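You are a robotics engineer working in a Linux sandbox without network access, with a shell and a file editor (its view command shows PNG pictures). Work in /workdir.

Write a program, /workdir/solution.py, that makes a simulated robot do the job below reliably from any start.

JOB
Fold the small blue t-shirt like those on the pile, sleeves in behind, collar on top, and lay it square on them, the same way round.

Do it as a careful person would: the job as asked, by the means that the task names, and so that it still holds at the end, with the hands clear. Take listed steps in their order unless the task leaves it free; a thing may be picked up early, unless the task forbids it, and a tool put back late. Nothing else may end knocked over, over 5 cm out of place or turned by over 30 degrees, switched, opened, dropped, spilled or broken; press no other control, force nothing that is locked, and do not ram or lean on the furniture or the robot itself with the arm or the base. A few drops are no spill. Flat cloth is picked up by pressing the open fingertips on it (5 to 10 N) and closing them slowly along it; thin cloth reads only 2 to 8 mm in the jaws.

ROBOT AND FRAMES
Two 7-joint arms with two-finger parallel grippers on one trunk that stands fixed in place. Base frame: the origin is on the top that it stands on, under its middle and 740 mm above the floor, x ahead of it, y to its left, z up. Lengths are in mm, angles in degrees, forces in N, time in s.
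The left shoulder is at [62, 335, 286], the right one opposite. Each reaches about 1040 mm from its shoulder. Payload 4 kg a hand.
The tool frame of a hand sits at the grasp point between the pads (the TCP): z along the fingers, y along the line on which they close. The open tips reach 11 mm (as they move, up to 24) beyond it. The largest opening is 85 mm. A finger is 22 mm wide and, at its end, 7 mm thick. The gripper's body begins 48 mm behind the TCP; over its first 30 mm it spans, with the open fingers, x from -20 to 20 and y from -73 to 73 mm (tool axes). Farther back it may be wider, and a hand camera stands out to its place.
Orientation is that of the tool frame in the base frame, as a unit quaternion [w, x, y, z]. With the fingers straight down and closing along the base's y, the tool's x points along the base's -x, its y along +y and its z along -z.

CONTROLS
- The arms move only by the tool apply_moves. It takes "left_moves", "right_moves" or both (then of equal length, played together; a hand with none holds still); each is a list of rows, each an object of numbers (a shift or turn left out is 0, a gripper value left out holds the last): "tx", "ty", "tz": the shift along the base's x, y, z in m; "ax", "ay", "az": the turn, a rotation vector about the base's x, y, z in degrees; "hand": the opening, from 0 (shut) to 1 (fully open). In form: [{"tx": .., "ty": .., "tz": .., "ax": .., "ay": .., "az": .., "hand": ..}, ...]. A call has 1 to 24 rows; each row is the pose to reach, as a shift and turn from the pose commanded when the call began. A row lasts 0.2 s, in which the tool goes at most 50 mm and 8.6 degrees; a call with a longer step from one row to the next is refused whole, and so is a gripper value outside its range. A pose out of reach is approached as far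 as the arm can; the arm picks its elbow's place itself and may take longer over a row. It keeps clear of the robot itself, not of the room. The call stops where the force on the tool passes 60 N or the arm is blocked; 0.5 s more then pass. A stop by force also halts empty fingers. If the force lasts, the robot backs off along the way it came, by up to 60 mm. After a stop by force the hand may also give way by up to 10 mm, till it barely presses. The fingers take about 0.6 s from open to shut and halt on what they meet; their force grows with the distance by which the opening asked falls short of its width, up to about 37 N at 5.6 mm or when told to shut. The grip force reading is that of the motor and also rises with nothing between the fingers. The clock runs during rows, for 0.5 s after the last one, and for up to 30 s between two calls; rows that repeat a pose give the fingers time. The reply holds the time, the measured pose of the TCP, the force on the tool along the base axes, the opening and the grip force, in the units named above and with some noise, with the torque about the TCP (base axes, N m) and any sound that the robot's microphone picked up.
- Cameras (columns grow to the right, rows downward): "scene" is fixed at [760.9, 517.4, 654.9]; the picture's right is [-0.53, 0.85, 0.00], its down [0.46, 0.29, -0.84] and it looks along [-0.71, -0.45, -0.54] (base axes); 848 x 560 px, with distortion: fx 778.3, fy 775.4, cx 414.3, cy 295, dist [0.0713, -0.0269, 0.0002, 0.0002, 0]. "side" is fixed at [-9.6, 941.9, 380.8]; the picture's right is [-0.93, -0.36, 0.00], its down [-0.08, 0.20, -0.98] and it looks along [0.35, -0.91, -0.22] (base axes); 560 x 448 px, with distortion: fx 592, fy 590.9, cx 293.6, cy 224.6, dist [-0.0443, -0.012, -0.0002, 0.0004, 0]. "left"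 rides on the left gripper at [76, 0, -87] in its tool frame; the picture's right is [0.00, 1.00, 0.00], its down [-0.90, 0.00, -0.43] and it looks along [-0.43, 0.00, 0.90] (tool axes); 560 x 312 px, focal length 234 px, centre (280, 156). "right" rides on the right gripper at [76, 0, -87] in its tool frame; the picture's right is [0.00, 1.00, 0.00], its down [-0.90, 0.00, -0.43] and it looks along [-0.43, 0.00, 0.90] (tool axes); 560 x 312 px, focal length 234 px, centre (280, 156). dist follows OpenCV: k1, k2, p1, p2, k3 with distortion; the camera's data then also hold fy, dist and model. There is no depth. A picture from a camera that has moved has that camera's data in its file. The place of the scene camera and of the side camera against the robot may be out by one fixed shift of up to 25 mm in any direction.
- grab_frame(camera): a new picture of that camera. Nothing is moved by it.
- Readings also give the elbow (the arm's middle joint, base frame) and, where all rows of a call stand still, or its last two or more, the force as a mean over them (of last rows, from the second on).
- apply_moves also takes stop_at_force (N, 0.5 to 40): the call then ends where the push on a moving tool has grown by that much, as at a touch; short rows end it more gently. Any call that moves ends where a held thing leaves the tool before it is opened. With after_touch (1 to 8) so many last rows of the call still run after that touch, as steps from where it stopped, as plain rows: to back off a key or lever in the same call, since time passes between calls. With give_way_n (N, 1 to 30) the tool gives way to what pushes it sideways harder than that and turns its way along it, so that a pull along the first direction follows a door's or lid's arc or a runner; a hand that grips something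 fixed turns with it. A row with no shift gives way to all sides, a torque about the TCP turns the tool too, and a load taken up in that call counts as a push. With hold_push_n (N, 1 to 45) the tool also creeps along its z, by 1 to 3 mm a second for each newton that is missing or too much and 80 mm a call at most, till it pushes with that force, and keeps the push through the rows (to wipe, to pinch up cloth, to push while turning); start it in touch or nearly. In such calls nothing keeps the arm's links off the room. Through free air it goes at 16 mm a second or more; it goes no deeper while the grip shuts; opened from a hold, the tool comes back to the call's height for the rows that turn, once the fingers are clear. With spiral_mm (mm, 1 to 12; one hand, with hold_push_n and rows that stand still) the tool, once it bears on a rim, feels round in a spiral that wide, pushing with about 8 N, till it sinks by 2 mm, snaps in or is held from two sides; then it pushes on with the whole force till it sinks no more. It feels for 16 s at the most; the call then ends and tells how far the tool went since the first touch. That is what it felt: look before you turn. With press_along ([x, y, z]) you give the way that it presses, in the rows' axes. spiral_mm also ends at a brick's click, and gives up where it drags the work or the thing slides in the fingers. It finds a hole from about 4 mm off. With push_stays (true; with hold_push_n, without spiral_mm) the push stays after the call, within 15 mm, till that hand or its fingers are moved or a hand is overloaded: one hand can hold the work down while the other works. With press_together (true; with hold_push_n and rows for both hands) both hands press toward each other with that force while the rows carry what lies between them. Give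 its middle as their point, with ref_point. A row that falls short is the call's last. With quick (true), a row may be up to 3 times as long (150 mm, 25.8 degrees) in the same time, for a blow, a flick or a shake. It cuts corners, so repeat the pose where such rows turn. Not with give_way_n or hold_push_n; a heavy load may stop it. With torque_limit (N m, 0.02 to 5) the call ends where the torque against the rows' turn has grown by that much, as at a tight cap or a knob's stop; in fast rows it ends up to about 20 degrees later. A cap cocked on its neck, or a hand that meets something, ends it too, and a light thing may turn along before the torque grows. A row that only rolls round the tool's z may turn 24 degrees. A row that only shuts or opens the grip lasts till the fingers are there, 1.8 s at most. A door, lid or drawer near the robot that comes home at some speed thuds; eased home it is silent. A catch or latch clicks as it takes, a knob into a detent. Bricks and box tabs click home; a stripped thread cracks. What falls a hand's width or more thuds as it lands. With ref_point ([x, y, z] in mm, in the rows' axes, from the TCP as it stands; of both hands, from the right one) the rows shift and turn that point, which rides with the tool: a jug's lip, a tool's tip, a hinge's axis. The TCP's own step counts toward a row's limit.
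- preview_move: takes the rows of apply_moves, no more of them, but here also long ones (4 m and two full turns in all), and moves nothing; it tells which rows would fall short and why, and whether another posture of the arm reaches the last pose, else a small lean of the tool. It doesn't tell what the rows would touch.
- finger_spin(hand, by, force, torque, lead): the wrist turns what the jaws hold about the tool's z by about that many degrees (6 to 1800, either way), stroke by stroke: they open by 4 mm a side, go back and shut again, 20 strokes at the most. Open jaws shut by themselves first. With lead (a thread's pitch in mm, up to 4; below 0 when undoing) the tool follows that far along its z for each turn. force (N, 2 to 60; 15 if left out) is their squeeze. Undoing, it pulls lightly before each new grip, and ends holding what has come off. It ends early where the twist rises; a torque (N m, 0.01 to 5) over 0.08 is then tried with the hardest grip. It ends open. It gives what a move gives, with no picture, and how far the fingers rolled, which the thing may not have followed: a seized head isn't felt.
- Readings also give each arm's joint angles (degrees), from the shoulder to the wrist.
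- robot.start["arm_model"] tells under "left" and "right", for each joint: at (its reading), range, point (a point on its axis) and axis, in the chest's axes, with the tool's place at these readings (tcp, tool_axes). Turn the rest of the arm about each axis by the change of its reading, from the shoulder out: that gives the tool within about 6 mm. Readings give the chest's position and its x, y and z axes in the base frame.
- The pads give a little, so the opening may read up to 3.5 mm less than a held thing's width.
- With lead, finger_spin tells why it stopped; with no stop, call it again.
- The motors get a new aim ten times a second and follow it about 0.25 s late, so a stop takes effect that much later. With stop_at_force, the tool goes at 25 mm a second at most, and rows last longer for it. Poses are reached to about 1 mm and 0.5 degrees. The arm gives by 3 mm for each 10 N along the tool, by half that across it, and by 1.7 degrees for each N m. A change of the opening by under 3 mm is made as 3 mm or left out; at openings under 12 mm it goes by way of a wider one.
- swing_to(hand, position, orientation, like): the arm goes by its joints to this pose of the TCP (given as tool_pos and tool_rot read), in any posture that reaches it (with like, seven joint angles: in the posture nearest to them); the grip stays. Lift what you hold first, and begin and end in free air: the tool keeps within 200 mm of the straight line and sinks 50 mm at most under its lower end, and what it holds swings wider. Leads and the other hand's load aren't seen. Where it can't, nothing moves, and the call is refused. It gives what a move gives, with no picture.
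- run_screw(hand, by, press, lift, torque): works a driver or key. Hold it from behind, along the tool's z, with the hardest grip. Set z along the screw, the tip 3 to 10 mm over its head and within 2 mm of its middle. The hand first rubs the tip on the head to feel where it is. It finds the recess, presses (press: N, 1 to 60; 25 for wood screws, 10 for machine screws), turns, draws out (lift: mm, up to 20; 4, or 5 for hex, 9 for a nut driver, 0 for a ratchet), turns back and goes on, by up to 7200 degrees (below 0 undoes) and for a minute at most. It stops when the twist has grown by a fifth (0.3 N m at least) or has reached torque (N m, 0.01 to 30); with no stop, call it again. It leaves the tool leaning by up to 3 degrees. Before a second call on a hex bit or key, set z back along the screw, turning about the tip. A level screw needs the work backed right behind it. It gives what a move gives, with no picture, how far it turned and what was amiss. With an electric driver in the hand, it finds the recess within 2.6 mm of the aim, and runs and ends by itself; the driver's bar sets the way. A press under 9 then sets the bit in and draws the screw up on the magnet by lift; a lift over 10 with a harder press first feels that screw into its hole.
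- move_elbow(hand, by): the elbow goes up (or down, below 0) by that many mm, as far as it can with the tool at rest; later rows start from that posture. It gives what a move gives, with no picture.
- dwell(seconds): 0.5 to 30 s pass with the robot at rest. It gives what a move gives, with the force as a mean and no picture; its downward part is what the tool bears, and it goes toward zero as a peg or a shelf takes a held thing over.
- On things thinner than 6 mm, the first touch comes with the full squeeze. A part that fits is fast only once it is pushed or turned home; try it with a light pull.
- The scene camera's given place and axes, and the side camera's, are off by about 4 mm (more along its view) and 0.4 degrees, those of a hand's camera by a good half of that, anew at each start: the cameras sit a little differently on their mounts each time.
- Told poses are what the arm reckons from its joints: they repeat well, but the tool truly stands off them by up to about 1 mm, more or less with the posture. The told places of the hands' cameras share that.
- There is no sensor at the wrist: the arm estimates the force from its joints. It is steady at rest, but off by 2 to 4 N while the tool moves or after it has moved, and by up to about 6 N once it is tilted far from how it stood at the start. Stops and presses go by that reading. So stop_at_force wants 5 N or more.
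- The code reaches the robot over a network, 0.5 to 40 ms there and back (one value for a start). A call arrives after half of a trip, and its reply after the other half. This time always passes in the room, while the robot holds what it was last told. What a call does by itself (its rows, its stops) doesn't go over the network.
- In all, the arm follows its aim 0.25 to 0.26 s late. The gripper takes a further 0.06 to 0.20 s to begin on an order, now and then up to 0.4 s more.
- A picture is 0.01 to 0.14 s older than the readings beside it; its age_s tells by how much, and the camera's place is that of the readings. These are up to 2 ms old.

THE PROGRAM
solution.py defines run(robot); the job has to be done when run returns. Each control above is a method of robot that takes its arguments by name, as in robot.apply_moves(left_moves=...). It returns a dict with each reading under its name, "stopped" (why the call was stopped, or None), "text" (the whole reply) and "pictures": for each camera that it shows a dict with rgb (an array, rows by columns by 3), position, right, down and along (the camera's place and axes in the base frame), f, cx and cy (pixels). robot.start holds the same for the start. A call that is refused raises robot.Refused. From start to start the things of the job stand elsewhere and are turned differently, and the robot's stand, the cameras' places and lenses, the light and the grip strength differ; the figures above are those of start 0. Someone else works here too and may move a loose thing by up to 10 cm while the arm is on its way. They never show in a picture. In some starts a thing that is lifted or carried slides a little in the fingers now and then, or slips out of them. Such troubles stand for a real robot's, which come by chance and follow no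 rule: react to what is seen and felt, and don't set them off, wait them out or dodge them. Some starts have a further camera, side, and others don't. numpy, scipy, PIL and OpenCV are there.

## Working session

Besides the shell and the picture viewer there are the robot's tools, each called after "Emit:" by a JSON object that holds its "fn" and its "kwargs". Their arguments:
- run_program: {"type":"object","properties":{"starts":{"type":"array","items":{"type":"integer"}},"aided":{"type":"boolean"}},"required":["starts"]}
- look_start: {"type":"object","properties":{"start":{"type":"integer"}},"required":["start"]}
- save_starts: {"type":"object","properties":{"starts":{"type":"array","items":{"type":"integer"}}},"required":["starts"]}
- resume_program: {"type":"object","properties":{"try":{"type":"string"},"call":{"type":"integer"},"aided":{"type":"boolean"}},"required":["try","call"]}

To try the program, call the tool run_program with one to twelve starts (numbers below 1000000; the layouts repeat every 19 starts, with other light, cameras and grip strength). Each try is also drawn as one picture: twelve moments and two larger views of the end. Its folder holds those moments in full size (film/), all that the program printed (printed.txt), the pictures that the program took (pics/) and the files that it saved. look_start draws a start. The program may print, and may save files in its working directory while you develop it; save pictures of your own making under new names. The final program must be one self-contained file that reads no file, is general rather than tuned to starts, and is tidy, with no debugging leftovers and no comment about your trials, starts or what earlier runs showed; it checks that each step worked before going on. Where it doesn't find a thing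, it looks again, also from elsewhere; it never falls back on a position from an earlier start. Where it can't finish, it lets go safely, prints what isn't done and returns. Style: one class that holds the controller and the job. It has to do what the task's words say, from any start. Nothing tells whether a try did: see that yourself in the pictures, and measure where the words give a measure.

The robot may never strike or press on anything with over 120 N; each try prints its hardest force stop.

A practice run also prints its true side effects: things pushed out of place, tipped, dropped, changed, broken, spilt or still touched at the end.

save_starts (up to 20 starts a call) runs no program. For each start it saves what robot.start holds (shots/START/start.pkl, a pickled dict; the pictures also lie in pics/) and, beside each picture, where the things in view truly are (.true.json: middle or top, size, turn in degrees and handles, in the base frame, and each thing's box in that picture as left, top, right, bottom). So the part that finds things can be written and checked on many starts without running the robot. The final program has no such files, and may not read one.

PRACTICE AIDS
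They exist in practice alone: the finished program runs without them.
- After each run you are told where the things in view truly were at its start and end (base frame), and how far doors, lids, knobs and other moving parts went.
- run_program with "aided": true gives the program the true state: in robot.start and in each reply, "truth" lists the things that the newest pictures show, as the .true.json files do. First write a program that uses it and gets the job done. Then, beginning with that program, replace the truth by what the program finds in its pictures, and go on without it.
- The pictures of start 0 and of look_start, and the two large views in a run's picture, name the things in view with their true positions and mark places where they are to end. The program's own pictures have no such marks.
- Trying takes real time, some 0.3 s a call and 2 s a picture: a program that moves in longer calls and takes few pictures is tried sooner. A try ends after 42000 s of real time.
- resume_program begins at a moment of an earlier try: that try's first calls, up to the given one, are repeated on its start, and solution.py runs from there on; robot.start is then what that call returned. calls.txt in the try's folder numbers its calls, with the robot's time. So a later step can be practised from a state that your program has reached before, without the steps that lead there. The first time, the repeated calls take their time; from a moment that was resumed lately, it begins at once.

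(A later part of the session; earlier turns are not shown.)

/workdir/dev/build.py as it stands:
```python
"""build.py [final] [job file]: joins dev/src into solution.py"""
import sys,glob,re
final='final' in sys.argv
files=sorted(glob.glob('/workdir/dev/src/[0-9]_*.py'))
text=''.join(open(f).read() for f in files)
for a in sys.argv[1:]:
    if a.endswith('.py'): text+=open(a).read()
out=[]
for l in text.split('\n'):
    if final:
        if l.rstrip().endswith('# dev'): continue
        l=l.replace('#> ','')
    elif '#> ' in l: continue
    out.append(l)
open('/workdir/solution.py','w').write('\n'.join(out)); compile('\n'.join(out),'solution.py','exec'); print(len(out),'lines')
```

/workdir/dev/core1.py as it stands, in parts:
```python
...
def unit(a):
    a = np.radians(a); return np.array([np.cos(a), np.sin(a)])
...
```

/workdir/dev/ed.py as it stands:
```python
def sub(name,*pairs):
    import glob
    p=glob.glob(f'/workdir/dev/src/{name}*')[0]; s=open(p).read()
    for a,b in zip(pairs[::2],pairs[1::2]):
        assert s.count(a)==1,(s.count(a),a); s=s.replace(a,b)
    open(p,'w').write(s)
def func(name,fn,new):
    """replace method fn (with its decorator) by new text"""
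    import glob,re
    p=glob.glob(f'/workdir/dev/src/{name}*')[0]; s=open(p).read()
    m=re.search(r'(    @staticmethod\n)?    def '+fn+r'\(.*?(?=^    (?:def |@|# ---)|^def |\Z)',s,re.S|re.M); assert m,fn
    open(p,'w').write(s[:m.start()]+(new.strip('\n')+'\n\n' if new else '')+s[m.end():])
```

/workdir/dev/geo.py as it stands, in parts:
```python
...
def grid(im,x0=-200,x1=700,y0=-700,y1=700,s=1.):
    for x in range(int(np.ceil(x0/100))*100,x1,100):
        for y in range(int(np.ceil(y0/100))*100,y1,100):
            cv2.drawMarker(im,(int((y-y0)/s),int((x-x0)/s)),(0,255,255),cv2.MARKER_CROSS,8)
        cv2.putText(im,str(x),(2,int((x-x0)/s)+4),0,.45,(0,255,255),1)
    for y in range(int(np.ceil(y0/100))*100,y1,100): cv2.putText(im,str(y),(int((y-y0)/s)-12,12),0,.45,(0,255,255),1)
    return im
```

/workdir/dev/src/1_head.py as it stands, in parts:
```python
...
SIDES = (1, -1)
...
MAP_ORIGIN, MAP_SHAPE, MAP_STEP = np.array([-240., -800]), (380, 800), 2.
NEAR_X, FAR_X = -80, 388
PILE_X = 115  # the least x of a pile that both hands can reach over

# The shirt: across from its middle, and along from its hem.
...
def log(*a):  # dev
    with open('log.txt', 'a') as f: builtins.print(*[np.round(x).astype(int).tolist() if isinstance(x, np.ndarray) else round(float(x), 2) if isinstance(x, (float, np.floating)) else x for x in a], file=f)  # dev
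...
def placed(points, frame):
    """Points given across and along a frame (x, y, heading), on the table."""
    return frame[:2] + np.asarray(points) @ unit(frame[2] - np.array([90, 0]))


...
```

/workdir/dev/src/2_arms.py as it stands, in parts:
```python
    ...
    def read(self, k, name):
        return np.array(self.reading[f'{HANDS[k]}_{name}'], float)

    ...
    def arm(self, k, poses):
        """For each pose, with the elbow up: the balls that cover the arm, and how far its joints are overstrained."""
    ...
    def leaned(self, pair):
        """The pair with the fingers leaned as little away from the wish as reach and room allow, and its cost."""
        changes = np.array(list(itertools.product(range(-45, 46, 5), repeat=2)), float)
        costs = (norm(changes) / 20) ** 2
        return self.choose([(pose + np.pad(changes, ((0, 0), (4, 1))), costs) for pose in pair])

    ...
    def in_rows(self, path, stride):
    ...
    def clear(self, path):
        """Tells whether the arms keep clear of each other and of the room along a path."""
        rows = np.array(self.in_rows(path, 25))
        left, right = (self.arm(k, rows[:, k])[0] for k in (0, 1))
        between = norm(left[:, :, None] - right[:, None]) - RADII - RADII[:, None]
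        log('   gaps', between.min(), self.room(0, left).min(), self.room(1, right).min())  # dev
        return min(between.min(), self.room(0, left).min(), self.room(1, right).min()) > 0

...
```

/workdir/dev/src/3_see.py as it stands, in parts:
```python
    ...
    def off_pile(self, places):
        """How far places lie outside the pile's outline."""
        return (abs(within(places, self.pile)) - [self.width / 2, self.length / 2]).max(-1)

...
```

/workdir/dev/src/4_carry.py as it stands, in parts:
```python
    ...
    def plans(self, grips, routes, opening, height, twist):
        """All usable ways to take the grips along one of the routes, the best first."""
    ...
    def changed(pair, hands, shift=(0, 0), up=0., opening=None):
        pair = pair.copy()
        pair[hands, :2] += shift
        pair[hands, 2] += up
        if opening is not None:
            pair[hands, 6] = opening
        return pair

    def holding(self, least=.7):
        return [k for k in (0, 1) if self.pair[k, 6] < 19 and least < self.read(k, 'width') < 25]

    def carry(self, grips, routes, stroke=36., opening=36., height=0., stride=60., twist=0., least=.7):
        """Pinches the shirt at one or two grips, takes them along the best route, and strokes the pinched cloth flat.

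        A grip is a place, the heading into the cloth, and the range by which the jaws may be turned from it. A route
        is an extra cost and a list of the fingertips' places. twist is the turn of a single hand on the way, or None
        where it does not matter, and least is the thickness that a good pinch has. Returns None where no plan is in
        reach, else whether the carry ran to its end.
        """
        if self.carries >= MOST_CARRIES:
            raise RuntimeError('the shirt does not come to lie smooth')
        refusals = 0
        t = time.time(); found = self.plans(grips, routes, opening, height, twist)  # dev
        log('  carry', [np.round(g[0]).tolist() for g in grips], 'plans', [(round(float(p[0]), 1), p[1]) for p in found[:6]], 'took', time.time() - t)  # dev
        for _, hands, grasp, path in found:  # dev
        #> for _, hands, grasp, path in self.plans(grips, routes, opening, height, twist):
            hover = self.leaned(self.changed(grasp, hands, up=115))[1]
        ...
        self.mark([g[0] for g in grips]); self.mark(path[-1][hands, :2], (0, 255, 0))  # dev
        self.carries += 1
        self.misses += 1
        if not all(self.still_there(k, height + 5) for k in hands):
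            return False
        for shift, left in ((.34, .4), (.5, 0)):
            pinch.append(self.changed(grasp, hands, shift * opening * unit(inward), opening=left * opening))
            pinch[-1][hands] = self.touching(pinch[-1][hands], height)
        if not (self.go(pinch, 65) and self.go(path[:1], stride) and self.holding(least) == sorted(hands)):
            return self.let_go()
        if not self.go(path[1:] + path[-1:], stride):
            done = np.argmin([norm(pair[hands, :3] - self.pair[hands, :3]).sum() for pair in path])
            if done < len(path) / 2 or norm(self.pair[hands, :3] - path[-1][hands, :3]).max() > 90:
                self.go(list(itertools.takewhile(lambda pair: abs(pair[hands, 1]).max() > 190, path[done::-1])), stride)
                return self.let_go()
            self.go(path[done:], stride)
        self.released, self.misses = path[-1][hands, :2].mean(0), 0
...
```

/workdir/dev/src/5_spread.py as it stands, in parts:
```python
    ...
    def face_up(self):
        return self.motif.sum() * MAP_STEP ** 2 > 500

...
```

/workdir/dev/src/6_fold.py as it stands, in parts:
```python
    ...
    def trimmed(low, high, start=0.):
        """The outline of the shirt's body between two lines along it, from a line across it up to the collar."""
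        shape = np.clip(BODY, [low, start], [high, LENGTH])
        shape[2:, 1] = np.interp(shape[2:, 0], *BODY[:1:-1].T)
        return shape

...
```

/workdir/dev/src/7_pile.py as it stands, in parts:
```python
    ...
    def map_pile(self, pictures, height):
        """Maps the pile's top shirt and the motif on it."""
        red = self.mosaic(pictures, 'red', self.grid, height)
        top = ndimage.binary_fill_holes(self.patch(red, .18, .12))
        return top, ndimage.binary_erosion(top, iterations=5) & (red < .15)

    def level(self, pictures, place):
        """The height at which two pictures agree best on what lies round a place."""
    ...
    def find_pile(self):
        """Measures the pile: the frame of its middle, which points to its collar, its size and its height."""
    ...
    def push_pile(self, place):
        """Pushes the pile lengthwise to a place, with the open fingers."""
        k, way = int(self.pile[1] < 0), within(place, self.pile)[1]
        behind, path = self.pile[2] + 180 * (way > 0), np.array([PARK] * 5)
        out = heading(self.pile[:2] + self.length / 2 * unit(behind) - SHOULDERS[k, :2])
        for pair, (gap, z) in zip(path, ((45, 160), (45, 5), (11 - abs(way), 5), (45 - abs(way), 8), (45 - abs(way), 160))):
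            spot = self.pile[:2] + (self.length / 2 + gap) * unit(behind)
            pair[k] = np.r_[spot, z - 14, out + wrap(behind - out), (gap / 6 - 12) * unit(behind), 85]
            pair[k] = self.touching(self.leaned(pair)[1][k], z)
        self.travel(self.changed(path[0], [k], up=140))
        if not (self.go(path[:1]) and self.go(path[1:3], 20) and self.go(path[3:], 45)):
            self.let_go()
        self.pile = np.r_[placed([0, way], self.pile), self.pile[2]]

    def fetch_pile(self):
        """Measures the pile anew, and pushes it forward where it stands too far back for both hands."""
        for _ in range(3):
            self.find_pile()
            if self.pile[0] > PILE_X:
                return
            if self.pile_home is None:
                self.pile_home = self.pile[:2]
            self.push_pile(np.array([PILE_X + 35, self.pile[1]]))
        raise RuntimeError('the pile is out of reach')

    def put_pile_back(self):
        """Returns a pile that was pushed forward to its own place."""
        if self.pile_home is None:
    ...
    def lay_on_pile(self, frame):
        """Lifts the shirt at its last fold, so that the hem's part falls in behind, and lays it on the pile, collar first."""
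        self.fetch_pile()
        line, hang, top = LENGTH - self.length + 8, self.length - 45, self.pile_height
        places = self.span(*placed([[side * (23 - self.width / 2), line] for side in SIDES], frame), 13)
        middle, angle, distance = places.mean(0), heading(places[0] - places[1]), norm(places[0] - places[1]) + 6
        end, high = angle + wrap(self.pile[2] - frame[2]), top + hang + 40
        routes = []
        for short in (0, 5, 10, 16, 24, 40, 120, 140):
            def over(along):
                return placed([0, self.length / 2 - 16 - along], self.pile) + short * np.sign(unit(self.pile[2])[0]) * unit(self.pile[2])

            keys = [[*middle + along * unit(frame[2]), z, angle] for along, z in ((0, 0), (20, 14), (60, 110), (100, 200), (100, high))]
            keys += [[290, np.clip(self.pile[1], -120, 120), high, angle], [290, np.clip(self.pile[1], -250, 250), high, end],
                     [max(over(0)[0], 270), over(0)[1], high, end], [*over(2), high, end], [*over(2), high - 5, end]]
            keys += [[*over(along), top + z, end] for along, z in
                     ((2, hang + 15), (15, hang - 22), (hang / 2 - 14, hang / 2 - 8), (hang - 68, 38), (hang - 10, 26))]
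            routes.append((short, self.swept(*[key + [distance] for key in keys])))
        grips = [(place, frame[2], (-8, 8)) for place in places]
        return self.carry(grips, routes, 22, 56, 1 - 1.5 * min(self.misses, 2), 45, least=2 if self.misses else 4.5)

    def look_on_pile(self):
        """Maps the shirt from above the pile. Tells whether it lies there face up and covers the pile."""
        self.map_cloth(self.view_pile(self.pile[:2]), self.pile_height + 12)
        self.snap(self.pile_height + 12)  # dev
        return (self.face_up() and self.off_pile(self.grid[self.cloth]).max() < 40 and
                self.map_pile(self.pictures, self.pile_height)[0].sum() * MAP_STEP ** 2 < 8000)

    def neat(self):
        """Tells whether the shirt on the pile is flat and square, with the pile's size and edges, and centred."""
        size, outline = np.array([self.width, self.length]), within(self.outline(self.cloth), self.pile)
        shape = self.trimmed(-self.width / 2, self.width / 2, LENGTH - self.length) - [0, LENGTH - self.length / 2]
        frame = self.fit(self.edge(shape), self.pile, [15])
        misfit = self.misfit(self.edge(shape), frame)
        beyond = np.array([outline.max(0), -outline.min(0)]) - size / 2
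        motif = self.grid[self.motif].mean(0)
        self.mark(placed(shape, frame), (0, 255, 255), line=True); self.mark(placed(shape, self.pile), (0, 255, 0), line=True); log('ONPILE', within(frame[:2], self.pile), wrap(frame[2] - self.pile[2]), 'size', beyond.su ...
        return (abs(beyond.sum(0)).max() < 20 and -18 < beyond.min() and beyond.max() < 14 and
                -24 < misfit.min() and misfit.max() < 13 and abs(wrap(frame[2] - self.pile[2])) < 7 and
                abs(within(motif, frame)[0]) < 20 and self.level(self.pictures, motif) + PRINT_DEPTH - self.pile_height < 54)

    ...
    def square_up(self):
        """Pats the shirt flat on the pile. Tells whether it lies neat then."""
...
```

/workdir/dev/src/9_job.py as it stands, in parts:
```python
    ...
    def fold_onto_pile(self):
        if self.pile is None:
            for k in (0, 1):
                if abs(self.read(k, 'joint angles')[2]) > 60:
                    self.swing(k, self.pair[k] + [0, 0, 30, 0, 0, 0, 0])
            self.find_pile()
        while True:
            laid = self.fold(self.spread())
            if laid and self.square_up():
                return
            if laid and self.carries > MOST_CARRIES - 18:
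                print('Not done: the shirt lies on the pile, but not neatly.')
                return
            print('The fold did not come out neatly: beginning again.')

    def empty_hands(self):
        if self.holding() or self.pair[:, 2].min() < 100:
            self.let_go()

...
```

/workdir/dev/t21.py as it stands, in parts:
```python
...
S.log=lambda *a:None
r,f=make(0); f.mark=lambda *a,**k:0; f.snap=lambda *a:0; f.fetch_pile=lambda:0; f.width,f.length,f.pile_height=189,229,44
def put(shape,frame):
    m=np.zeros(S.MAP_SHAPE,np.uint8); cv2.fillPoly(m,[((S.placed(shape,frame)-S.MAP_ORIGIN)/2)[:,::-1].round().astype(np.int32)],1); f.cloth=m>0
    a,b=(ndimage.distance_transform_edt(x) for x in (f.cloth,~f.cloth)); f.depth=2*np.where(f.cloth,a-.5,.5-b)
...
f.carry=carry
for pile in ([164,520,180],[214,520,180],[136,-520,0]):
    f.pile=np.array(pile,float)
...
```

View /workdir/pics/m.png

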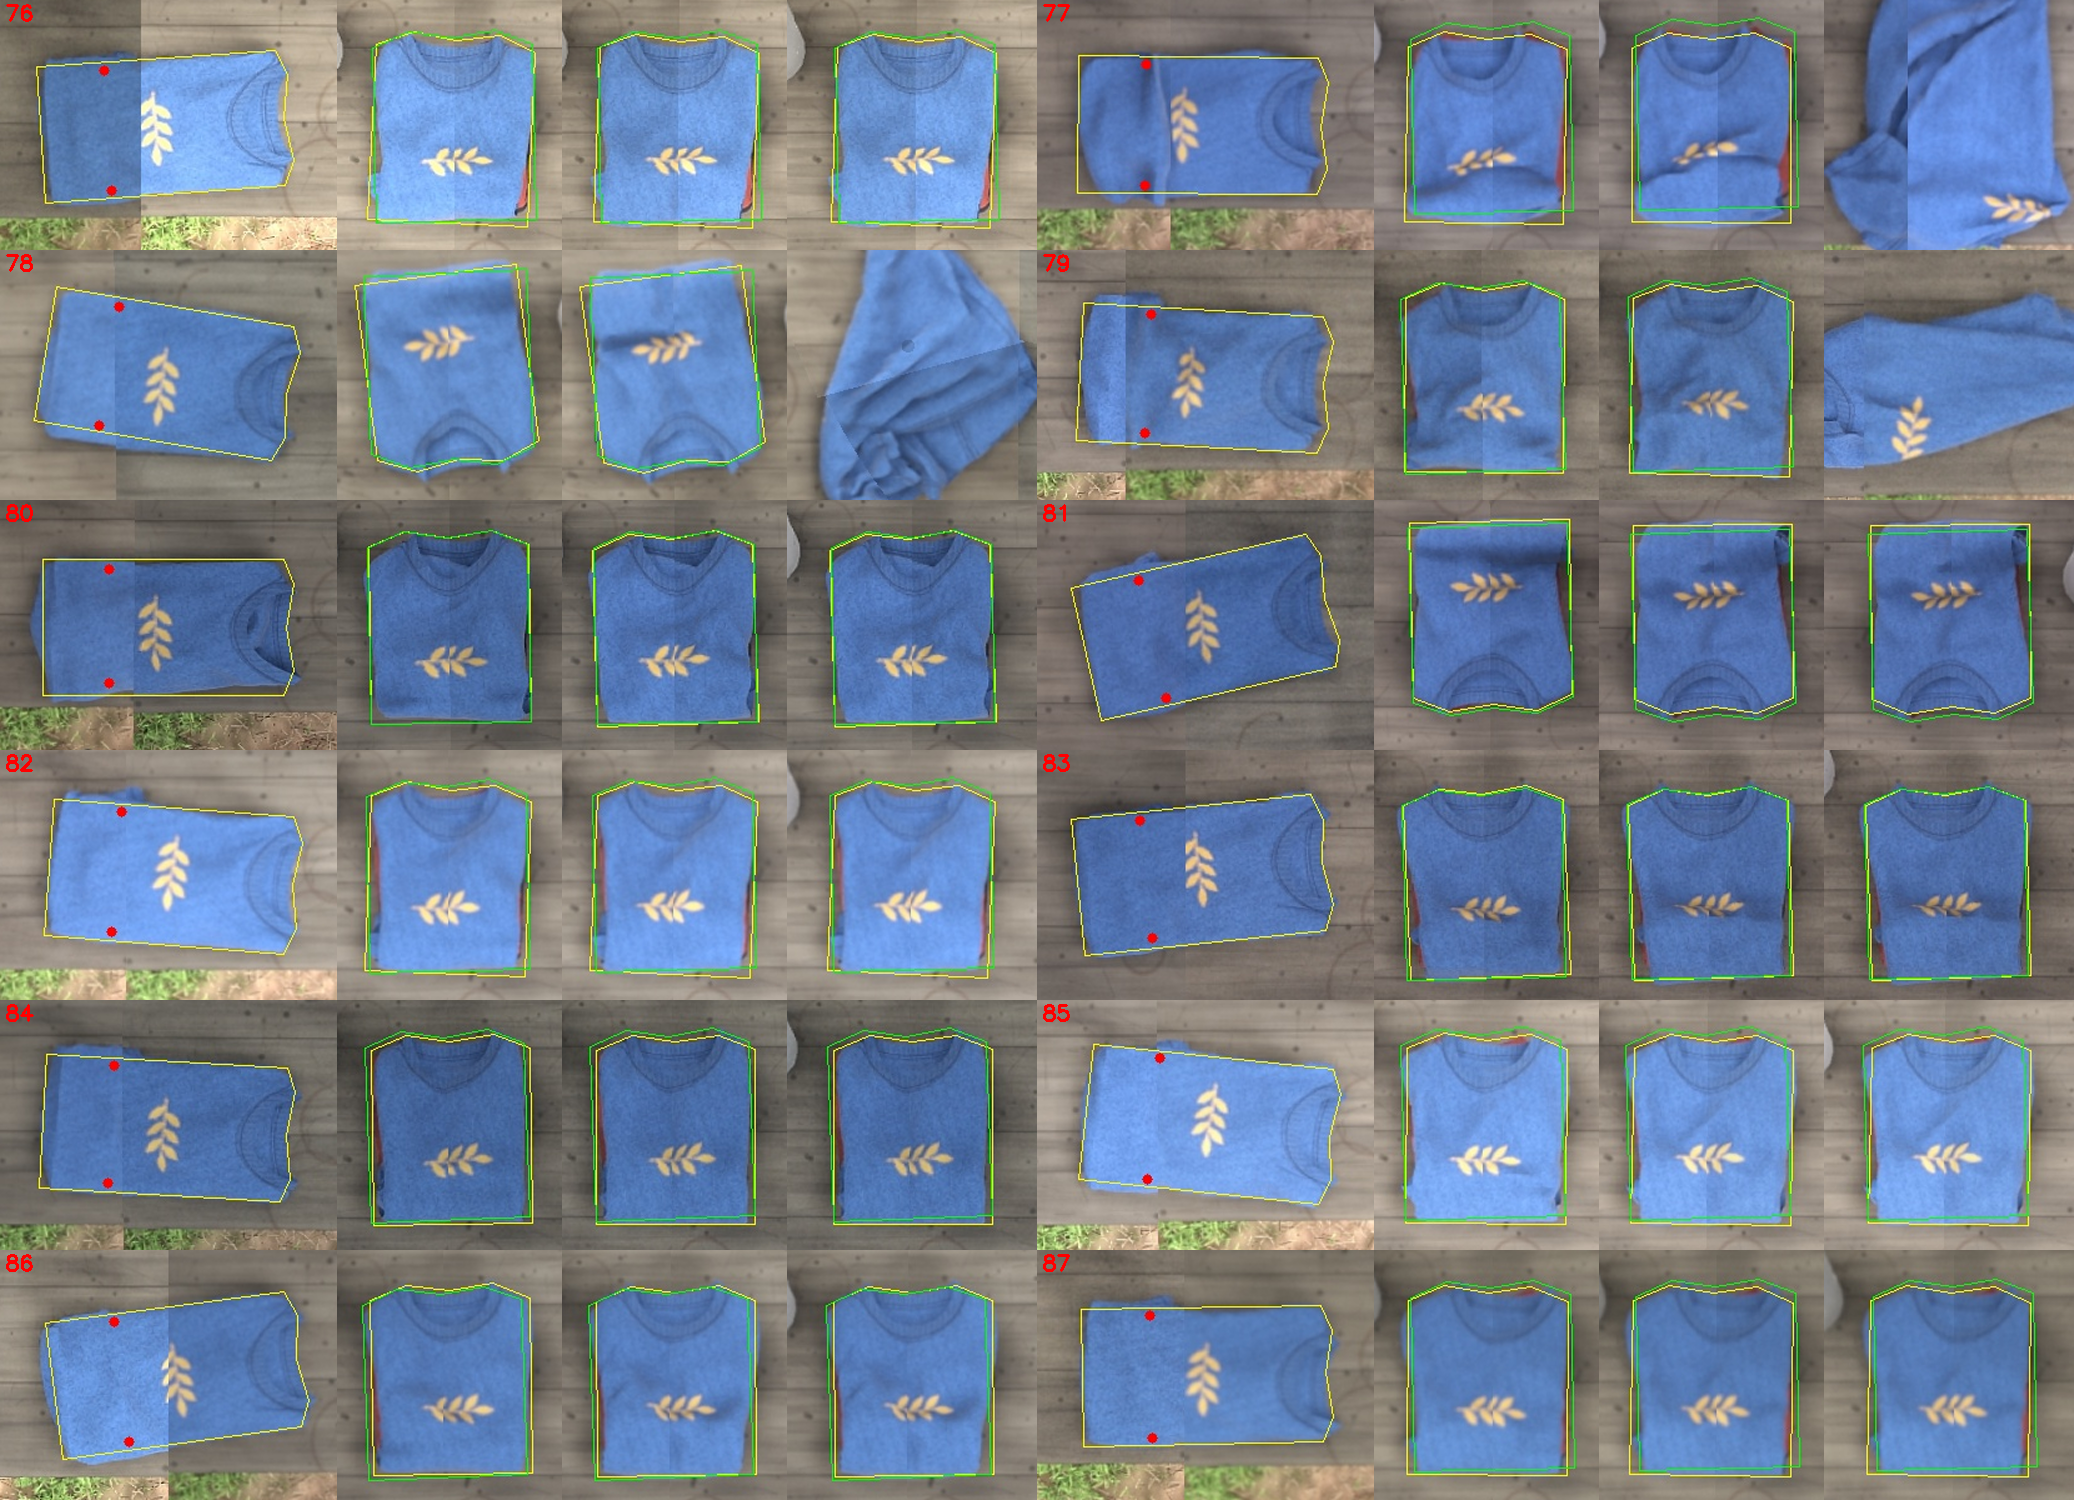

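```bash
cd /workdir/runs; for s in 81 84; do echo == $s; awk '/OP fold 2 True/{p=1} p' 034_start$s/log.txt | grep -v "truth\|gaps\|lying" | cut -c1-135 | awk '/carry/{q=1} q' | head -64; done
```

```text
== 81
  carry [[211.0, -56.0], [353.0, -24.0]] plans [(6.9, [0, 1]), (11.7, [0, 1]), (15.8, [0, 1]), (17.6, [0, 1]), (21.2, [0, 1]), (21.6, [
  [240.5] rows swing real 2499 
      l [230, 26, 150, 14, 12, 2, 85] err [0, 0, 0, 0] F [0, 1, 1] w 85.3 q [82, 15, 12, 119, 13, 45, -93] el [80, 224, 693]
      r [138, -580, 330, 0, 16, 0, 85] err [0, -1, 0, 0] F [4, 0, -1] w 85.3 q [-89, -8, 4, 108, -16, 82, 95] el [54, -269, 702]
  [247.1] rows swing real 2516 
      l [230, 26, 150, 14, 12, 2, 85] err [0, 0, 0, 0] F [0, 1, 1] w 85.3 q [82, 15, 12, 119, 13, 45, -93] el [80, 224, 693]
      r [313, -117, 150, 11, -7, -2, 85] err [0, 0, 0, 0] F [0, 0, -2] w 85.3 q [39, 18, 2, 113, -4, 56, -24] el [165, -252, 686]
  [248.2] rows 2 real 2519 
      l [216, -55, 113, 17, 14, 3, 56] err [0, 0, 0, 0] F [-2, 0, 0] w 55.9 q [89, 27, 14, 110, 11, 44, -102] el [68, 139, 661]
      r [348, -25, 114, 13, -12, -3, 56] err [0, 0, 1, 0] F [-2, 0, -2] w 55.9 q [44, 34, 2, 95, -8, 63, -24] el [233, -173, 636]
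   hover wrong 0
   hover wrong 16
  [250.8] rows 5 real 2630 
      l [208, -28, 2, 17, 9, 3, 0] err [1, -4, 6, 0] F [0, -1, 14] w 13.5 q [83, 37, 11, 119, 6, 24, -97] el [96, 79, 622]
      r [342, 2, 3, 13, -12, -3, 0] err [1, 0, 4, 0] F [-1, -2, 8] w 11.1 q [46, 45, 1, 97, -9, 49, -25] el [274, -120, 581]
  [251.5] rows 1 real 2676 
      l [204, -38, 15, 13, 7, 2, 0] err [2, 0, 0, 0] F [3, 1, 2] w 12.7 q [80, 36, 8, 117, 6, 27, -93] el [108, 86, 625]
      r [351, -4, 16, 13, -9, -2, 0] err [-3, -1, -1, 0] F [-4, 0, 0] w 11.1 q [46, 44, 2, 98, -9, 48, -25] el [267, -127, 590]
  [257.0] rows 24 real 2998 
      l [274, -353, 269, -88, 3, -12, 0] err [-1, -1, -2, 0] F [0, -3, -1] w 12.4 q [67, 54, -22, 28, 18, 87, 11] el [197, 22, 537]
      r [279, -504, 267, -88, -3, 4, 0] err [-1, 0, 0, 0] F [0, 5, -1] w 10.5 q [3, 1, 44, 109, -1, 75, -46] el [71, -337, 706]
  [260.4] rows 14 real 3237 
      l [55, -448, 75, -88, -49, -23, 0] err [1, -2, 1, 0] F [-1, -4, -1] w 11.9 q [60, 83, -48, 33, -7, 65, 24] el [275, -27, 344]
      r [60, -598, 67, -88, 0, 0, 0] err [-1, 2, 0, 0] F [1, 3, 0] w 10.5 q [-56, 22, 44, 137, -30, 30, 36] el [147, -469, 673]
  [261.6] rows 6 real 3306 
      l [133, -448, 200, -88, -64, -38, 40] err [-80, 0, -125, 0] F [-1, -1, 0] w 21.9 q [60, 83, -48, 33, -7, 65, 24] el [275, -27, 34
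      r [138, -599, 192, -88, 0, 0, 40] err [-89, 0, -125, 0] F [1, 1, -1] w 21.6 q [-58, 22, 44, 137, -30, 30, 39] el [140, -472, 674]
     ! left hand out of reach, approached as far as the arm can: row 1 (row 1: the arm would meet the robot's body; short by 10.0 mm an
  [262.5] rows 5 real 3348 
      l [133, -448, 200, -88, -64, -38, 40] err [-79, 1, -112, 0] F [-1, 0, 0] w 30.0 q [60, 82, -48, 33, -7, 66, 23] el [275, -26, 353
      r [138, -599, 192, -88, 0, 0, 40] err [-89, 0, -75, 0] F [1, 0, 0] w 29.7 q [-48, 14, 53, 133, -17, 40, 26] el [125, -413, 693]
     ! left hand out of reach, approached as far as the arm can: row 2 (row 2: the arm would meet the robot's body; short by 37.0 mm an
  LET GO []
  [263.7] rows 1 real 3391 
      l [54, -447, 97, -88, -49, -23, 40] err [0, 0, -6, 0] F [-2, 0, -1] w 40.0 q [60, 81, -48, 33, -7, 66, 23] el [275, -25, 354]
      r [48, -599, 125, -88, 0, 0, 40] err [0, 0, 0, 0] F [0, 0, -1] w 39.7 q [-45, 13, 56, 132, -16, 41, 25] el [124, -405, 695]
     ! left hand out of reach, approached as far as the arm can: row 1 (row 1: the arm would meet the robot's body; short by 6.0 mm and
  [264.7] rows 1 real 3421 
      l [53, -448, 130, -88, -54, -23, 40] err [1, 0, 1, -1] F [-2, 2, 1] w 40.0 q [60, 82, -50, 27, -10, 73, 22] el [272, -28, 349]
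      r [48, -599, 130, -88, 0, 0, 40] err [0, 0, 0, 0] F [0, 0, -1] w 39.7 q [-44, 12, 57, 132, -14, 42, 23] el [121, -400, 696]
OP fold 3 True
  [268.9] rows swing real 3440 
      l [53, -448, 130, -88, -54, -23, 40] err [0, 0, 0, -1] F [-2, 2, 1] w 40.0 q [60, 82, -50, 27, -10, 73, 22] el [272, -28, 348]
      r [138, -460, 330, 0, 16, 0, 40] err [0, 0, 0, 0] F [2, -1, -1] w 39.7 q [-90, -26, 3, 118, -15, 88, 93] el [55, -146, 664]
  [273.5] rows 19 real 3450 
      l [300, 430, 330, 0, 5, 0, 85] err [-1, 0, 0, 0] F [1, 2, -1] w 85.3 q [-28, -11, -1, 107, -3, 79, 27] el [-11, 299, 699]
      r [138, -460, 330, 0, 16, 0, 85] err [0, 0, 0, 0] F [2, -1, 0] w 85.3 q [-90, -26, 3, 118, -15, 88, 93] el [54, -148, 665]
  [274.5] rows 2 real 3454 
      l [300, 430, 330, 0, 5, 0, 85] err [-1, 0, 0, 0] F [1, 1, 0] w 85.3 q [-28, -11, -1, 107, -3, 79, 27] el [-11, 299, 699]
      r [138, -580, 330, 0, 16, 0, 85] err [0, -1, 0, 0] F [1, 0, 0] w 85.3 q [-89, -8, 4, 107, -16, 82, 96] el [53, -274, 703]
LOOK 8 area 39840 motif 1248 clock 274.5
ONPILE [-1, -5] -0.84 size [5, 1] beyond [0, -5, 5, 6] misfit [-16, 4] motif [6, -36] thick 31
  [277.6] rows 2 real 3461 
      l [300, 430, 330, 0, 5, 0, 85] err [-1, 0, 0, 0] F [1, 1, 0] w 85.3 q [-28, -11, -1, 107, -3, 79, 27] el [-11, 299, 699]
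      r [162, -484, 189, 0, -15, 0, 45] err [0, 0, 0, 0] F [-1, 0, -2] w 45.1 q [-75, 1, -36, 128, 11, 64, 34] el [54, -333, 707]
  [283.3] rows 24 real 3560 
      l [300, 430, 330, 0, 5, 0, 85] err [-1, 0, 0, 0] F [1, 1, -1] w 85.3 q [-28, -11, -1, 107, -3, 79, 27] el [-11, 299, 699]
      r [105, -521, 109, 0, -15, 0, 45] err [0, 0, 0, 0] F [-1, 0, 0] w 45.1 q [-95, 15, -46, 138, 31, 46, 25] el [43, -430, 694]
  [287.9] rows 15 real 3698 
      l [300, 430, 330, 0, 5, 0, 85] err [-1, 0, 0, 0] F [1, 1, 0] w 85.3 q [-28, -11, -1, 107, -3, 79, 27] el [-11, 299, 699]
      r [54, -558, 188, 0, 9, 0, 45] err [0, -1, 0, 0] F [0, 0, 0] w 45.1 q [-176, -2, -68, 128, -13, 57, 116] el [80, -319, 706]
  [292.4] rows swing real 3717 
      l [300, 430, 330, 0, 5, 0, 85] err [-1, 0, 0, 0] F [1, 1, 0] w 85.3 q [-28, -11, -1, 107, -3, 79, 27] el [-11, 299, 699]
      r [138, -461, 331, 0, 16, 0, 45] err [0, 0, 0, 0] F [2, 0, -1] w 45.1 q [-90, -26, 3, 118, -15, 88, 93] el [56, -146, 664]
== 84
  carry [[207.0, -10.0], [348.0, -18.0]] plans [(10.9, [1, 0]), (15.0, [1, 0]), (19.0, [1, 0]), (20.6, [1, 0]), (24.1, [1, 0]), (24.4, 
  [364.0] rows 2 real 3810 
      l [222, 411, 268, 0, 7, 0, 77] err [0, 1, 1, 0] F [0, -1, 0] w 77.2 q [-64, -24, -16, 126, -13, 73, 52] el [-18, 180, 671]
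      r [274, -310, 268, 1, 7, 0, 77] err [1, 1, 0, 0] F [0, 1, 0] w 76.8 q [14, -18, 6, 124, 2, 67, -8] el [-61, -365, 687]
  [364.9] rows 1 real 3813 
      l [246, 325, 238, 0, 3, 0, 73] err [0, 1, 1, 0] F [1, -1, -1] w 73.3 q [-64, -25, -39, 128, -18, 71, 34] el [-26, 167, 664]
      r [262, -250, 237, 2, 8, 0, 73] err [1, 0, 1, 0] F [0, 0, -1] w 72.8 q [16, -15, -7, 128, 1, 60, -21] el [-45, -367, 692]
  [366.9] rows 3 real 3817 
      l [319, 68, 145, 1, -11, 0, 60] err [0, 1, 1, 0] F [1, 1, -1] w 60.5 q [-96, -47, -99, 104, -47, 84, 10] el [82, 16, 566]
      r [223, -70, 144, 4, 10, 0, 60] err [0, 0, 0, 0] F [1, -1, 2] w 60.7 q [45, 10, -26, 127, 21, 42, -82] el [116, -282, 700]
  [368.7] rows 1 real 3822 
      l [343, -18, 115, 1, -15, 0, 56] err [0, 1, 2, 0] F [0, -1, 1] w 56.3 q [-111, -45, -131, 88, -40, 78, -11] el [154, 44, 580]
      r [210, -10, 113, 5, 11, 0, 56] err [0, 1, 0, 0] F [-2, 1, 1] w 56.1 q [56, 20, -24, 122, 30, 40, -96] el [147, -214, 681]
  [376.9] rows swing real 3840 
      l [343, -18, 145, 1, -15, 0, 56] err [0, 0, 0, 0] F [0, 0, 1] w 56.3 q [44, 34, 1, 87, -11, 70, -39] el [236, 169, 632]
      r [210, -10, 113, 5, 11, 0, 56] err [0, 1, 1, 0] F [-2, 1, 1] w 56.1 q [56, 20, -24, 122, 30, 40, -96] el [146, -215, 681]
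  [377.7] rows 1 real 3842 
      l [343, -18, 115, 1, -15, 0, 56] err [1, 0, 0, 0] F [0, -1, 2] w 56.3 q [43, 37, 1, 89, -12, 65, -38] el [247, 160, 622]
      r [210, -10, 113, 5, 11, 0, 56] err [0, 1, 1, 0] F [-2, 1, 1] w 56.1 q [56, 20, -24, 122, 30, 40, -96] el [146, -215, 681]
   hover wrong 1
   hover wrong 9
  [380.3] rows 5 real 3955 
      l [343, 10, 4, 1, -15, 0, 0] err [1, -2, 2, 0] F [0, -3, 8] w 11.2 q [40, 46, -1, 98, -13, 49, -32] el [293, 140, 580]
      r [208, 18, 2, 5, 6, 0, 0] err [2, 0, 6, 0] F [1, -3, 15] w 12.1 q [61, 36, -15, 122, 37, 24, -102] el [186, -116, 625]
  [381.0] rows 1 real 3996 
      l [352, 2, 16, -3, -12, 0, 0] err [-2, -1, 0, 0] F [-4, 1, 1] w 11.2 q [42, 44, 0, 98, -11, 48, -31] el [282, 139, 588]
      r [205, 10, 15, -3, 5, 0, 0] err [3, 1, 1, 0] F [4, 1, 1] w 11.7 q [60, 35, -14, 123, 33, 24, -105] el [185, -127, 633]
  [386.4] rows 24 real 4236 
      l [272, 533, 271, 92, 0, -3, 0] err [0, -1, 0, 0] F [2, -6, -1] w 10.8 q [-1, 1, 47, 108, -3, 74, -43] el [71, 338, 706]
      r [277, 386, 275, 92, 4, 18, 0] err [0, 2, -1, 0] F [1, 5, 2] w 10.8 q [64, 58, -50, 26, 45, 86, 9] el [225, -16, 512]
  [390.9] rows 19 real 4455 
      l [242, 599, 72, 92, 0, 0, 0] err [0, -1, 0, 0] F [1, -4, 2] w 10.8 q [-16, 31, 55, 128, -39, 41, 7] el [268, 398, 645]
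      r [247, 452, 76, 92, -5, 21, 0] err [0, 1, 1, 0] F [0, 4, 2] w 8.8 q [61, 75, -55, 31, 44, 66, 8] el [263, 20, 401]
  [393.2] rows 5 real 4518 
      l [264, 600, 197, 92, 0, 0, 40] err [0, 0, 0, 0] F [0, 0, -1] w 40.0 q [3, 18, 72, 114, -20, 62, -15] el [199, 333, 683]
      r [269, 453, 201, 92, 0, 26, 40] err [0, 1, 1, 0] F [1, 1, 2] w 40.5 q [61, 65, -53, 31, 44, 69, 8] el [252, -4, 470]
OP fold 3 True
  [398.4] rows swing real 4531 
      l [173, 463, 330, 0, 16, 0, 40] err [0, 0, 0, 0] F [1, 0, -1] w 40.0 q [-70, -26, 5, 118, -13, 83, 76] el [-7, 161, 665]
      r [269, 453, 201, 92, 0, 26, 40] err [0, 1, 1, 0] F [1, 1, 2] w 40.5 q [61, 65, -53, 31, 44, 69, 8] el [252, -4, 470]
  [402.6] rows 9 real 4543 
      l [173, 463, 330, 0, 16, 0, 85] err [0, 0, 0, 0] F [1, 0, 0] w 85.1 q [-70, -26, 6, 118, -13, 83, 76] el [-7, 162, 666]
      r [300, -430, 330, 0, 5, 0, 85] err [0, 0, 0, 0] F [2, 1, 0] w 84.7 q [-48, -11, -17, 107, -6, 79, 32] el [1, -274, 699]
  [403.8] rows 2 real 4547 
      l [173, 583, 330, 0, 16, 0, 85] err [1, 1, 0, 0] F [1, -2, 0] w 85.1 q [-68, -8, 15, 108, -14, 79, 85] el [33, 278, 703]
      r [300, -430, 330, 0, 5, 0, 85] err [-1, 0, 0, 0] F [2, 1, 0] w 84.7 q [-47, -11, -17, 107, -6, 79, 32] el [0, -273, 699]
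LOOK 12 area 37844 motif 1284 clock 403.8
ONPILE [5, -5] -1.06 size [-9, -2] beyond [0, -6, -9, 3] misfit [-12, 4] motif [7, -39] thick 43
  [406.4] rows 2 real 4556 
      l [130, 487, 196, 0, -21, 0, 45] err [0, -1, 0, 0] F [2, -2, 2] w 45.1 q [-59, 1, -19, 129, 15, 68, 32] el [57, 336, 707]
      r [300, -430, 330, 0, 5, 0, 85] err [-1, 0, 0, 0] F [2, 1, 0] w 84.7 q [-47, -11, -17, 107, -6, 79, 32] el [0, -273, 699]
  [412.5] rows 24 real 4673 
      l [191, 524, 112, 0, -4, 0, 45] err [0, 0, 0, 0] F [1, -2, 1] w 45.1 q [-70, 10, -22, 135, 11, 39, 40] el [79, 401, 700]
      r [300, -430, 330, 0, 5, 0, 85] err [-1, 0, 0, 0] F [0, 1, 0] w 84.7 q [-47, -11, -17, 107, -6, 79, 32] el [0, -274, 699]
  [417.8] rows 24 real 4828 
      l [252, 561, 192, 0, 0, 0, 45] err [0, 0, 0, 0] F [1, -1, 1] w 45.1 q [-76, 7, -27, 119, 4, 55, 46] el [66, 378, 704]
      r [300, -430, 330, 0, 5, 0, 85] err [-1, 0, 0, 0] F [1, 1, 1] w 84.7 q [-47, -11, -17, 107, -6, 79, 32] el [0, -274, 699]
  [419.1] rows 2 real 4831 
      l [173, 463, 330, 0, 16, 0, 85] err [1, 0, 0, 0] F [1, -1, 1] w 85.1 q [-81, -26, 0, 118, -16, 85, 83] el [27, 151, 665]
      r [300, -430, 330, 0, 5, 0, 85] err [-1, 0, 0, 0] F [1, 1, 1] w 84.7 q [-47, -11, -17, 107, -6, 79, 32] el [1, -274, 699]
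  [420.3] rows 2 real 4835 
      l [173, 583, 330, 0, 16, 0, 85] err [0, 0, 0, 0] F [1, -1, 0] w 85.1 q [-82, -8, 3, 107, -16, 80, 88] el [47, 277, 703]
      r [300, -430, 330, 0, 5, 0, 85] err [-1, 0, 0, 0] F [1, 0, 1] w 84.7 q [-47, -11, -17, 107, -6, 79, 32] el [0, -274, 699]
LOOK 13 area 38604 motif 1236 clock 420.3
```

View /workdir/runs/034_start81/film.png

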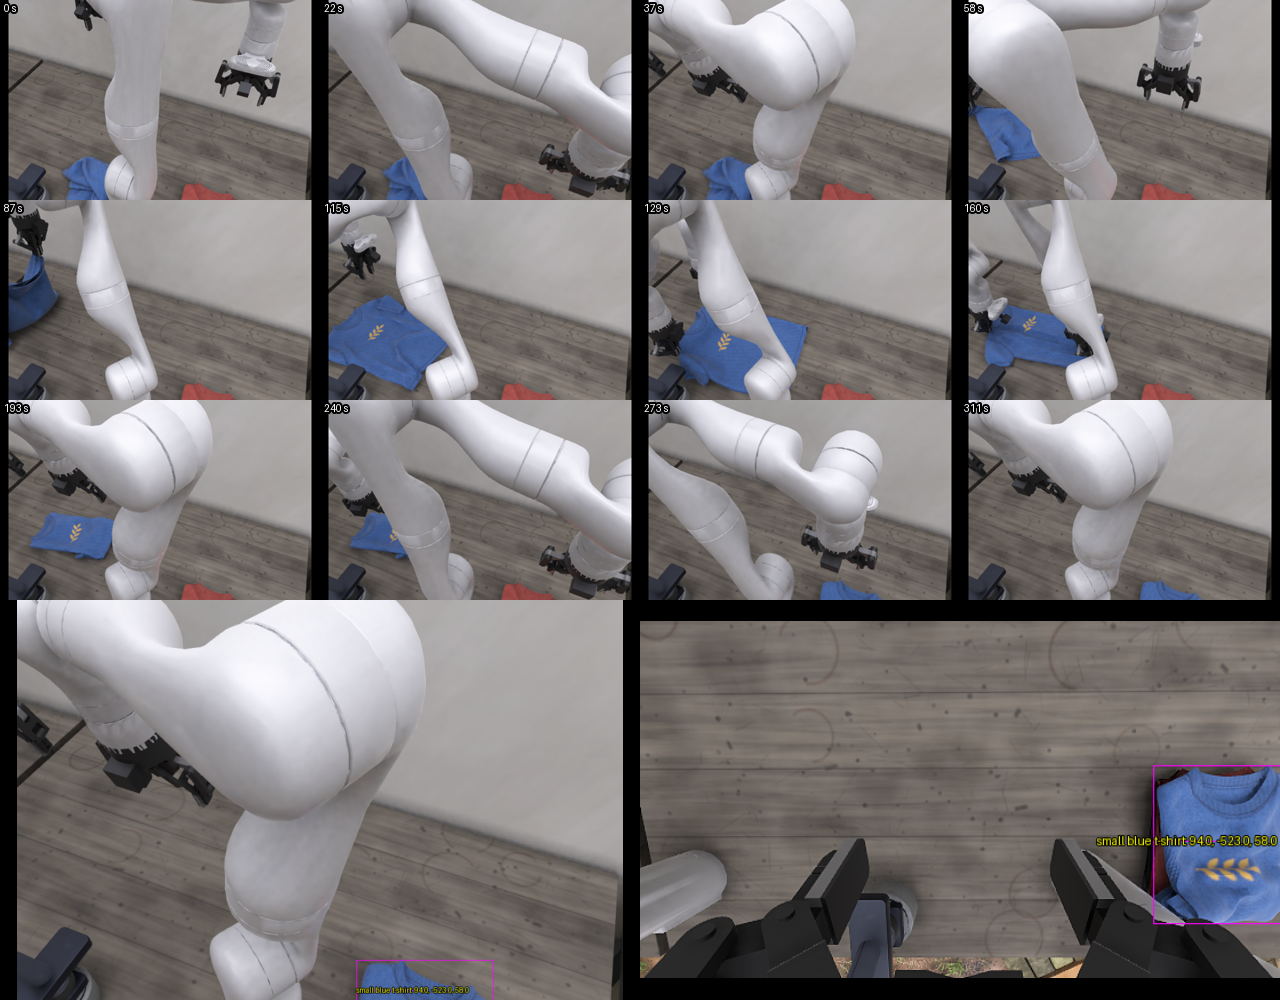

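```bash
cd /workdir/dev; cp -r src src_034; cat > e2.py <<'EOF'
from ed import *
sub('1',"PILE_X = 115  # the least x of a pile that both hands can reach over\n","COLLAR_X, FOLD_X = 10, 80  # the least x of the pile's two ends at which both hands can work there\n")
func('7','fetch_pile','''
    def fetch_pile(self):
        """Measures the pile anew, and pushes it forward where it stands too far back for both hands."""
        for _ in range(3):
            self.find_pile()
            lack = max([COLLAR_X, FOLD_X] - placed(np.outer(SIDES, [0, self.length / 2]), self.pile)[:, 0])
            if lack < 0:
                return
            if self.pile_home is None:
                self.pile_home = self.pile[:2]
            self.push_pile(self.pile[:2] + [lack + 28, 0])
        raise RuntimeError('the pile is out of reach')
''')
sub('7',"(gap / 6 - 12) * unit(behind)","max(gap / 6 - 12, -26) * unit(behind)",
"self.length / 2 - 16 - along","self.length / 2 - 13 - along",
"22, 56, 1 - 1.5 * min(self.misses, 2), 45, least=2 if self.misses else 4.5)","22, 56, -min(self.misses, 2), 45)",
'''        return (self.face_up() and self.off_pile(self.grid[self.cloth]).max() < 40 and
                self.map_pile(self.pictures, self.pile_height)[0].sum() * MAP_STEP ** 2 < 8000)
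''','''        uncovered = self.map_pile(self.pictures, self.pile_height)[0].any()
        return self.face_up() and not uncovered and self.off_pile(self.grid[self.cloth]).max() < 40
''',
"- self.pile_height)  # dev","- self.pile_height, [self.level(self.pictures, placed([u, -70], frame)) for u in (-25, 25)])  # dev")
sub('4',"def holding(self, least=.7):","def holding(self):","least < self.read(k, 'width')",".7 < self.read(k, 'width')",
", twist=0., least=.7):",", twist=0.):","self.holding(least)","self.holding()",
'''        where it does not matter, and least is the thickness that a good pinch has. Returns None where no plan is in
        reach, else whether the carry ran to its end.
''','''        where it does not matter. Returns None where no plan is in reach, else whether the carry ran to its end.
''')
sub('9',"            if laid and self.square_up():\n","            log('RESULT laid', laid, self.carries)  # dev\n            if laid and self.square_up():\n")
EOF
python3 e2.py; python3 build.py; cat > t22.py <<'EOF'
exec(open('/workdir/dev/t21.py').read().split('for pile in')[0])
def carry(grips,routes,stroke=36,opening=36,height=0,stride=0,twist=0.):
    for c,hands,grasp,path in f.plans(grips,routes,opening,height,twist)[:1]:
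        f.pair=grasp.copy(); st=f.leaned(f.changed(path[-1],hands,-22*S.unit(f.pile[2])))
        return round(float(c)),hands,bool(f.clear(path)),path[-1].round().astype(int).tolist(),round(float(st[0])),st[1].round().astype(int).tolist()
f.carry=carry; fr=np.array([285.,-220,90]); put(f.trimmed(-78,78,138),fr)
for pile in ([164,520,181],[195,-520,1],[222,-520,1],[240,-520,1]):
    f.pile=np.array(pile,float); print(pile,f.lay_on_pile(fr))
def travel(g): f.pair=g.copy()
def go(p,s=0):
    print('   ',[q[1].round().astype(int).tolist() for q in p],f.clear(p),f.arm(1,np.array(f.in_rows(p,20))[:,1])[1].max().round()); f.pair=p[-1].copy(); return True
f.travel,f.go=travel,go
for a,b in ((36,222),(222,36),(136,222),(222,136)):
    print(a,b); f.pile=np.array([a,-520,1.]); f.push_pile(np.array([b,-520.]))
EOF
timeout 500 python3 t22.py
```

```text
1128 lines
[164, 520, 181] (18, [1, 0], True, [[240, 591, 70, 91, 0, -3, 0], [243, 452, 74, 91, -6, 21, 0]], 0, [[262, 591, 70, 91, 0, -3, 0], [265, 452, 74, 91, -6, 21, 0]])
[195, -520, 1] (6, [0, 1], True, [[121, -452, 75, -88, -19, -20, 0], [124, -591, 71, -88, 0, 5, 0]], 0, [[99, -452, 75, -88, -24, -20, 0], [102, -591, 71, -88, 0, 5, 0]])
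[222, -520, 1] (6, [0, 1], True, [[148, -452, 75, -88, -11, -20, 0], [151, -591, 71, -88, 0, 5, 0]], 0, [[126, -452, 75, -88, -16, -20, 0], [129, -591, 71, -88, 0, 5, 0]])
[240, -520, 1] (6, [0, 1], True, [[166, -452, 74, -88, -9, -20, 0], [169, -591, 70, -88, 0, 3, 0]], 0, [[144, -452, 74, -88, -14, -20, 0], [147, -591, 70, -88, 0, 3, 0]])
36 222
    [[-123, -523, 148, -179, 4, 0, 85]] True 0.0
    [[-123, -523, -7, -179, 4, 0, 85], [96, -519, 2, -179, 31, 5, 85]] True 0.0
    [[62, -520, 1, -179, 31, 0, 85], [62, -520, 152, -179, 26, 0, 85]] True 0.0
222 36
    [[381, -517, 147, 1, 1, 0, 85]] True 0.0
    [[381, -517, -8, 1, 1, 0, 85], [162, -521, -3, 1, -26, 0, 85]] True 0.0
    [[196, -520, 0, 1, -26, 0, 85], [196, -520, 152, 1, -26, 0, 85]] True 0.0
136 222
    [[-23, -523, 148, -179, 4, 0, 85]] True 0.0
    [[-23, -523, -2, -179, 9, 5, 85], [96, -521, 2, -179, 29, 5, 85]] True 0.0
    [[62, -521, 4, -179, 24, 5, 85], [62, -521, 150, -179, 19, 0, 85]] True 0.0
222 136
    [[381, -517, 147, 1, 1, 0, 85]] True 0.0
    [[381, -517, -8, 1, 1, 0, 85], [262, -519, -3, 1, -24, 0, 85]] True 0.0
    [[296, -519, -2, 1, -19, 0, 85], [296, -519, 150, 1, -19, 0, 85]] True 0.0
```

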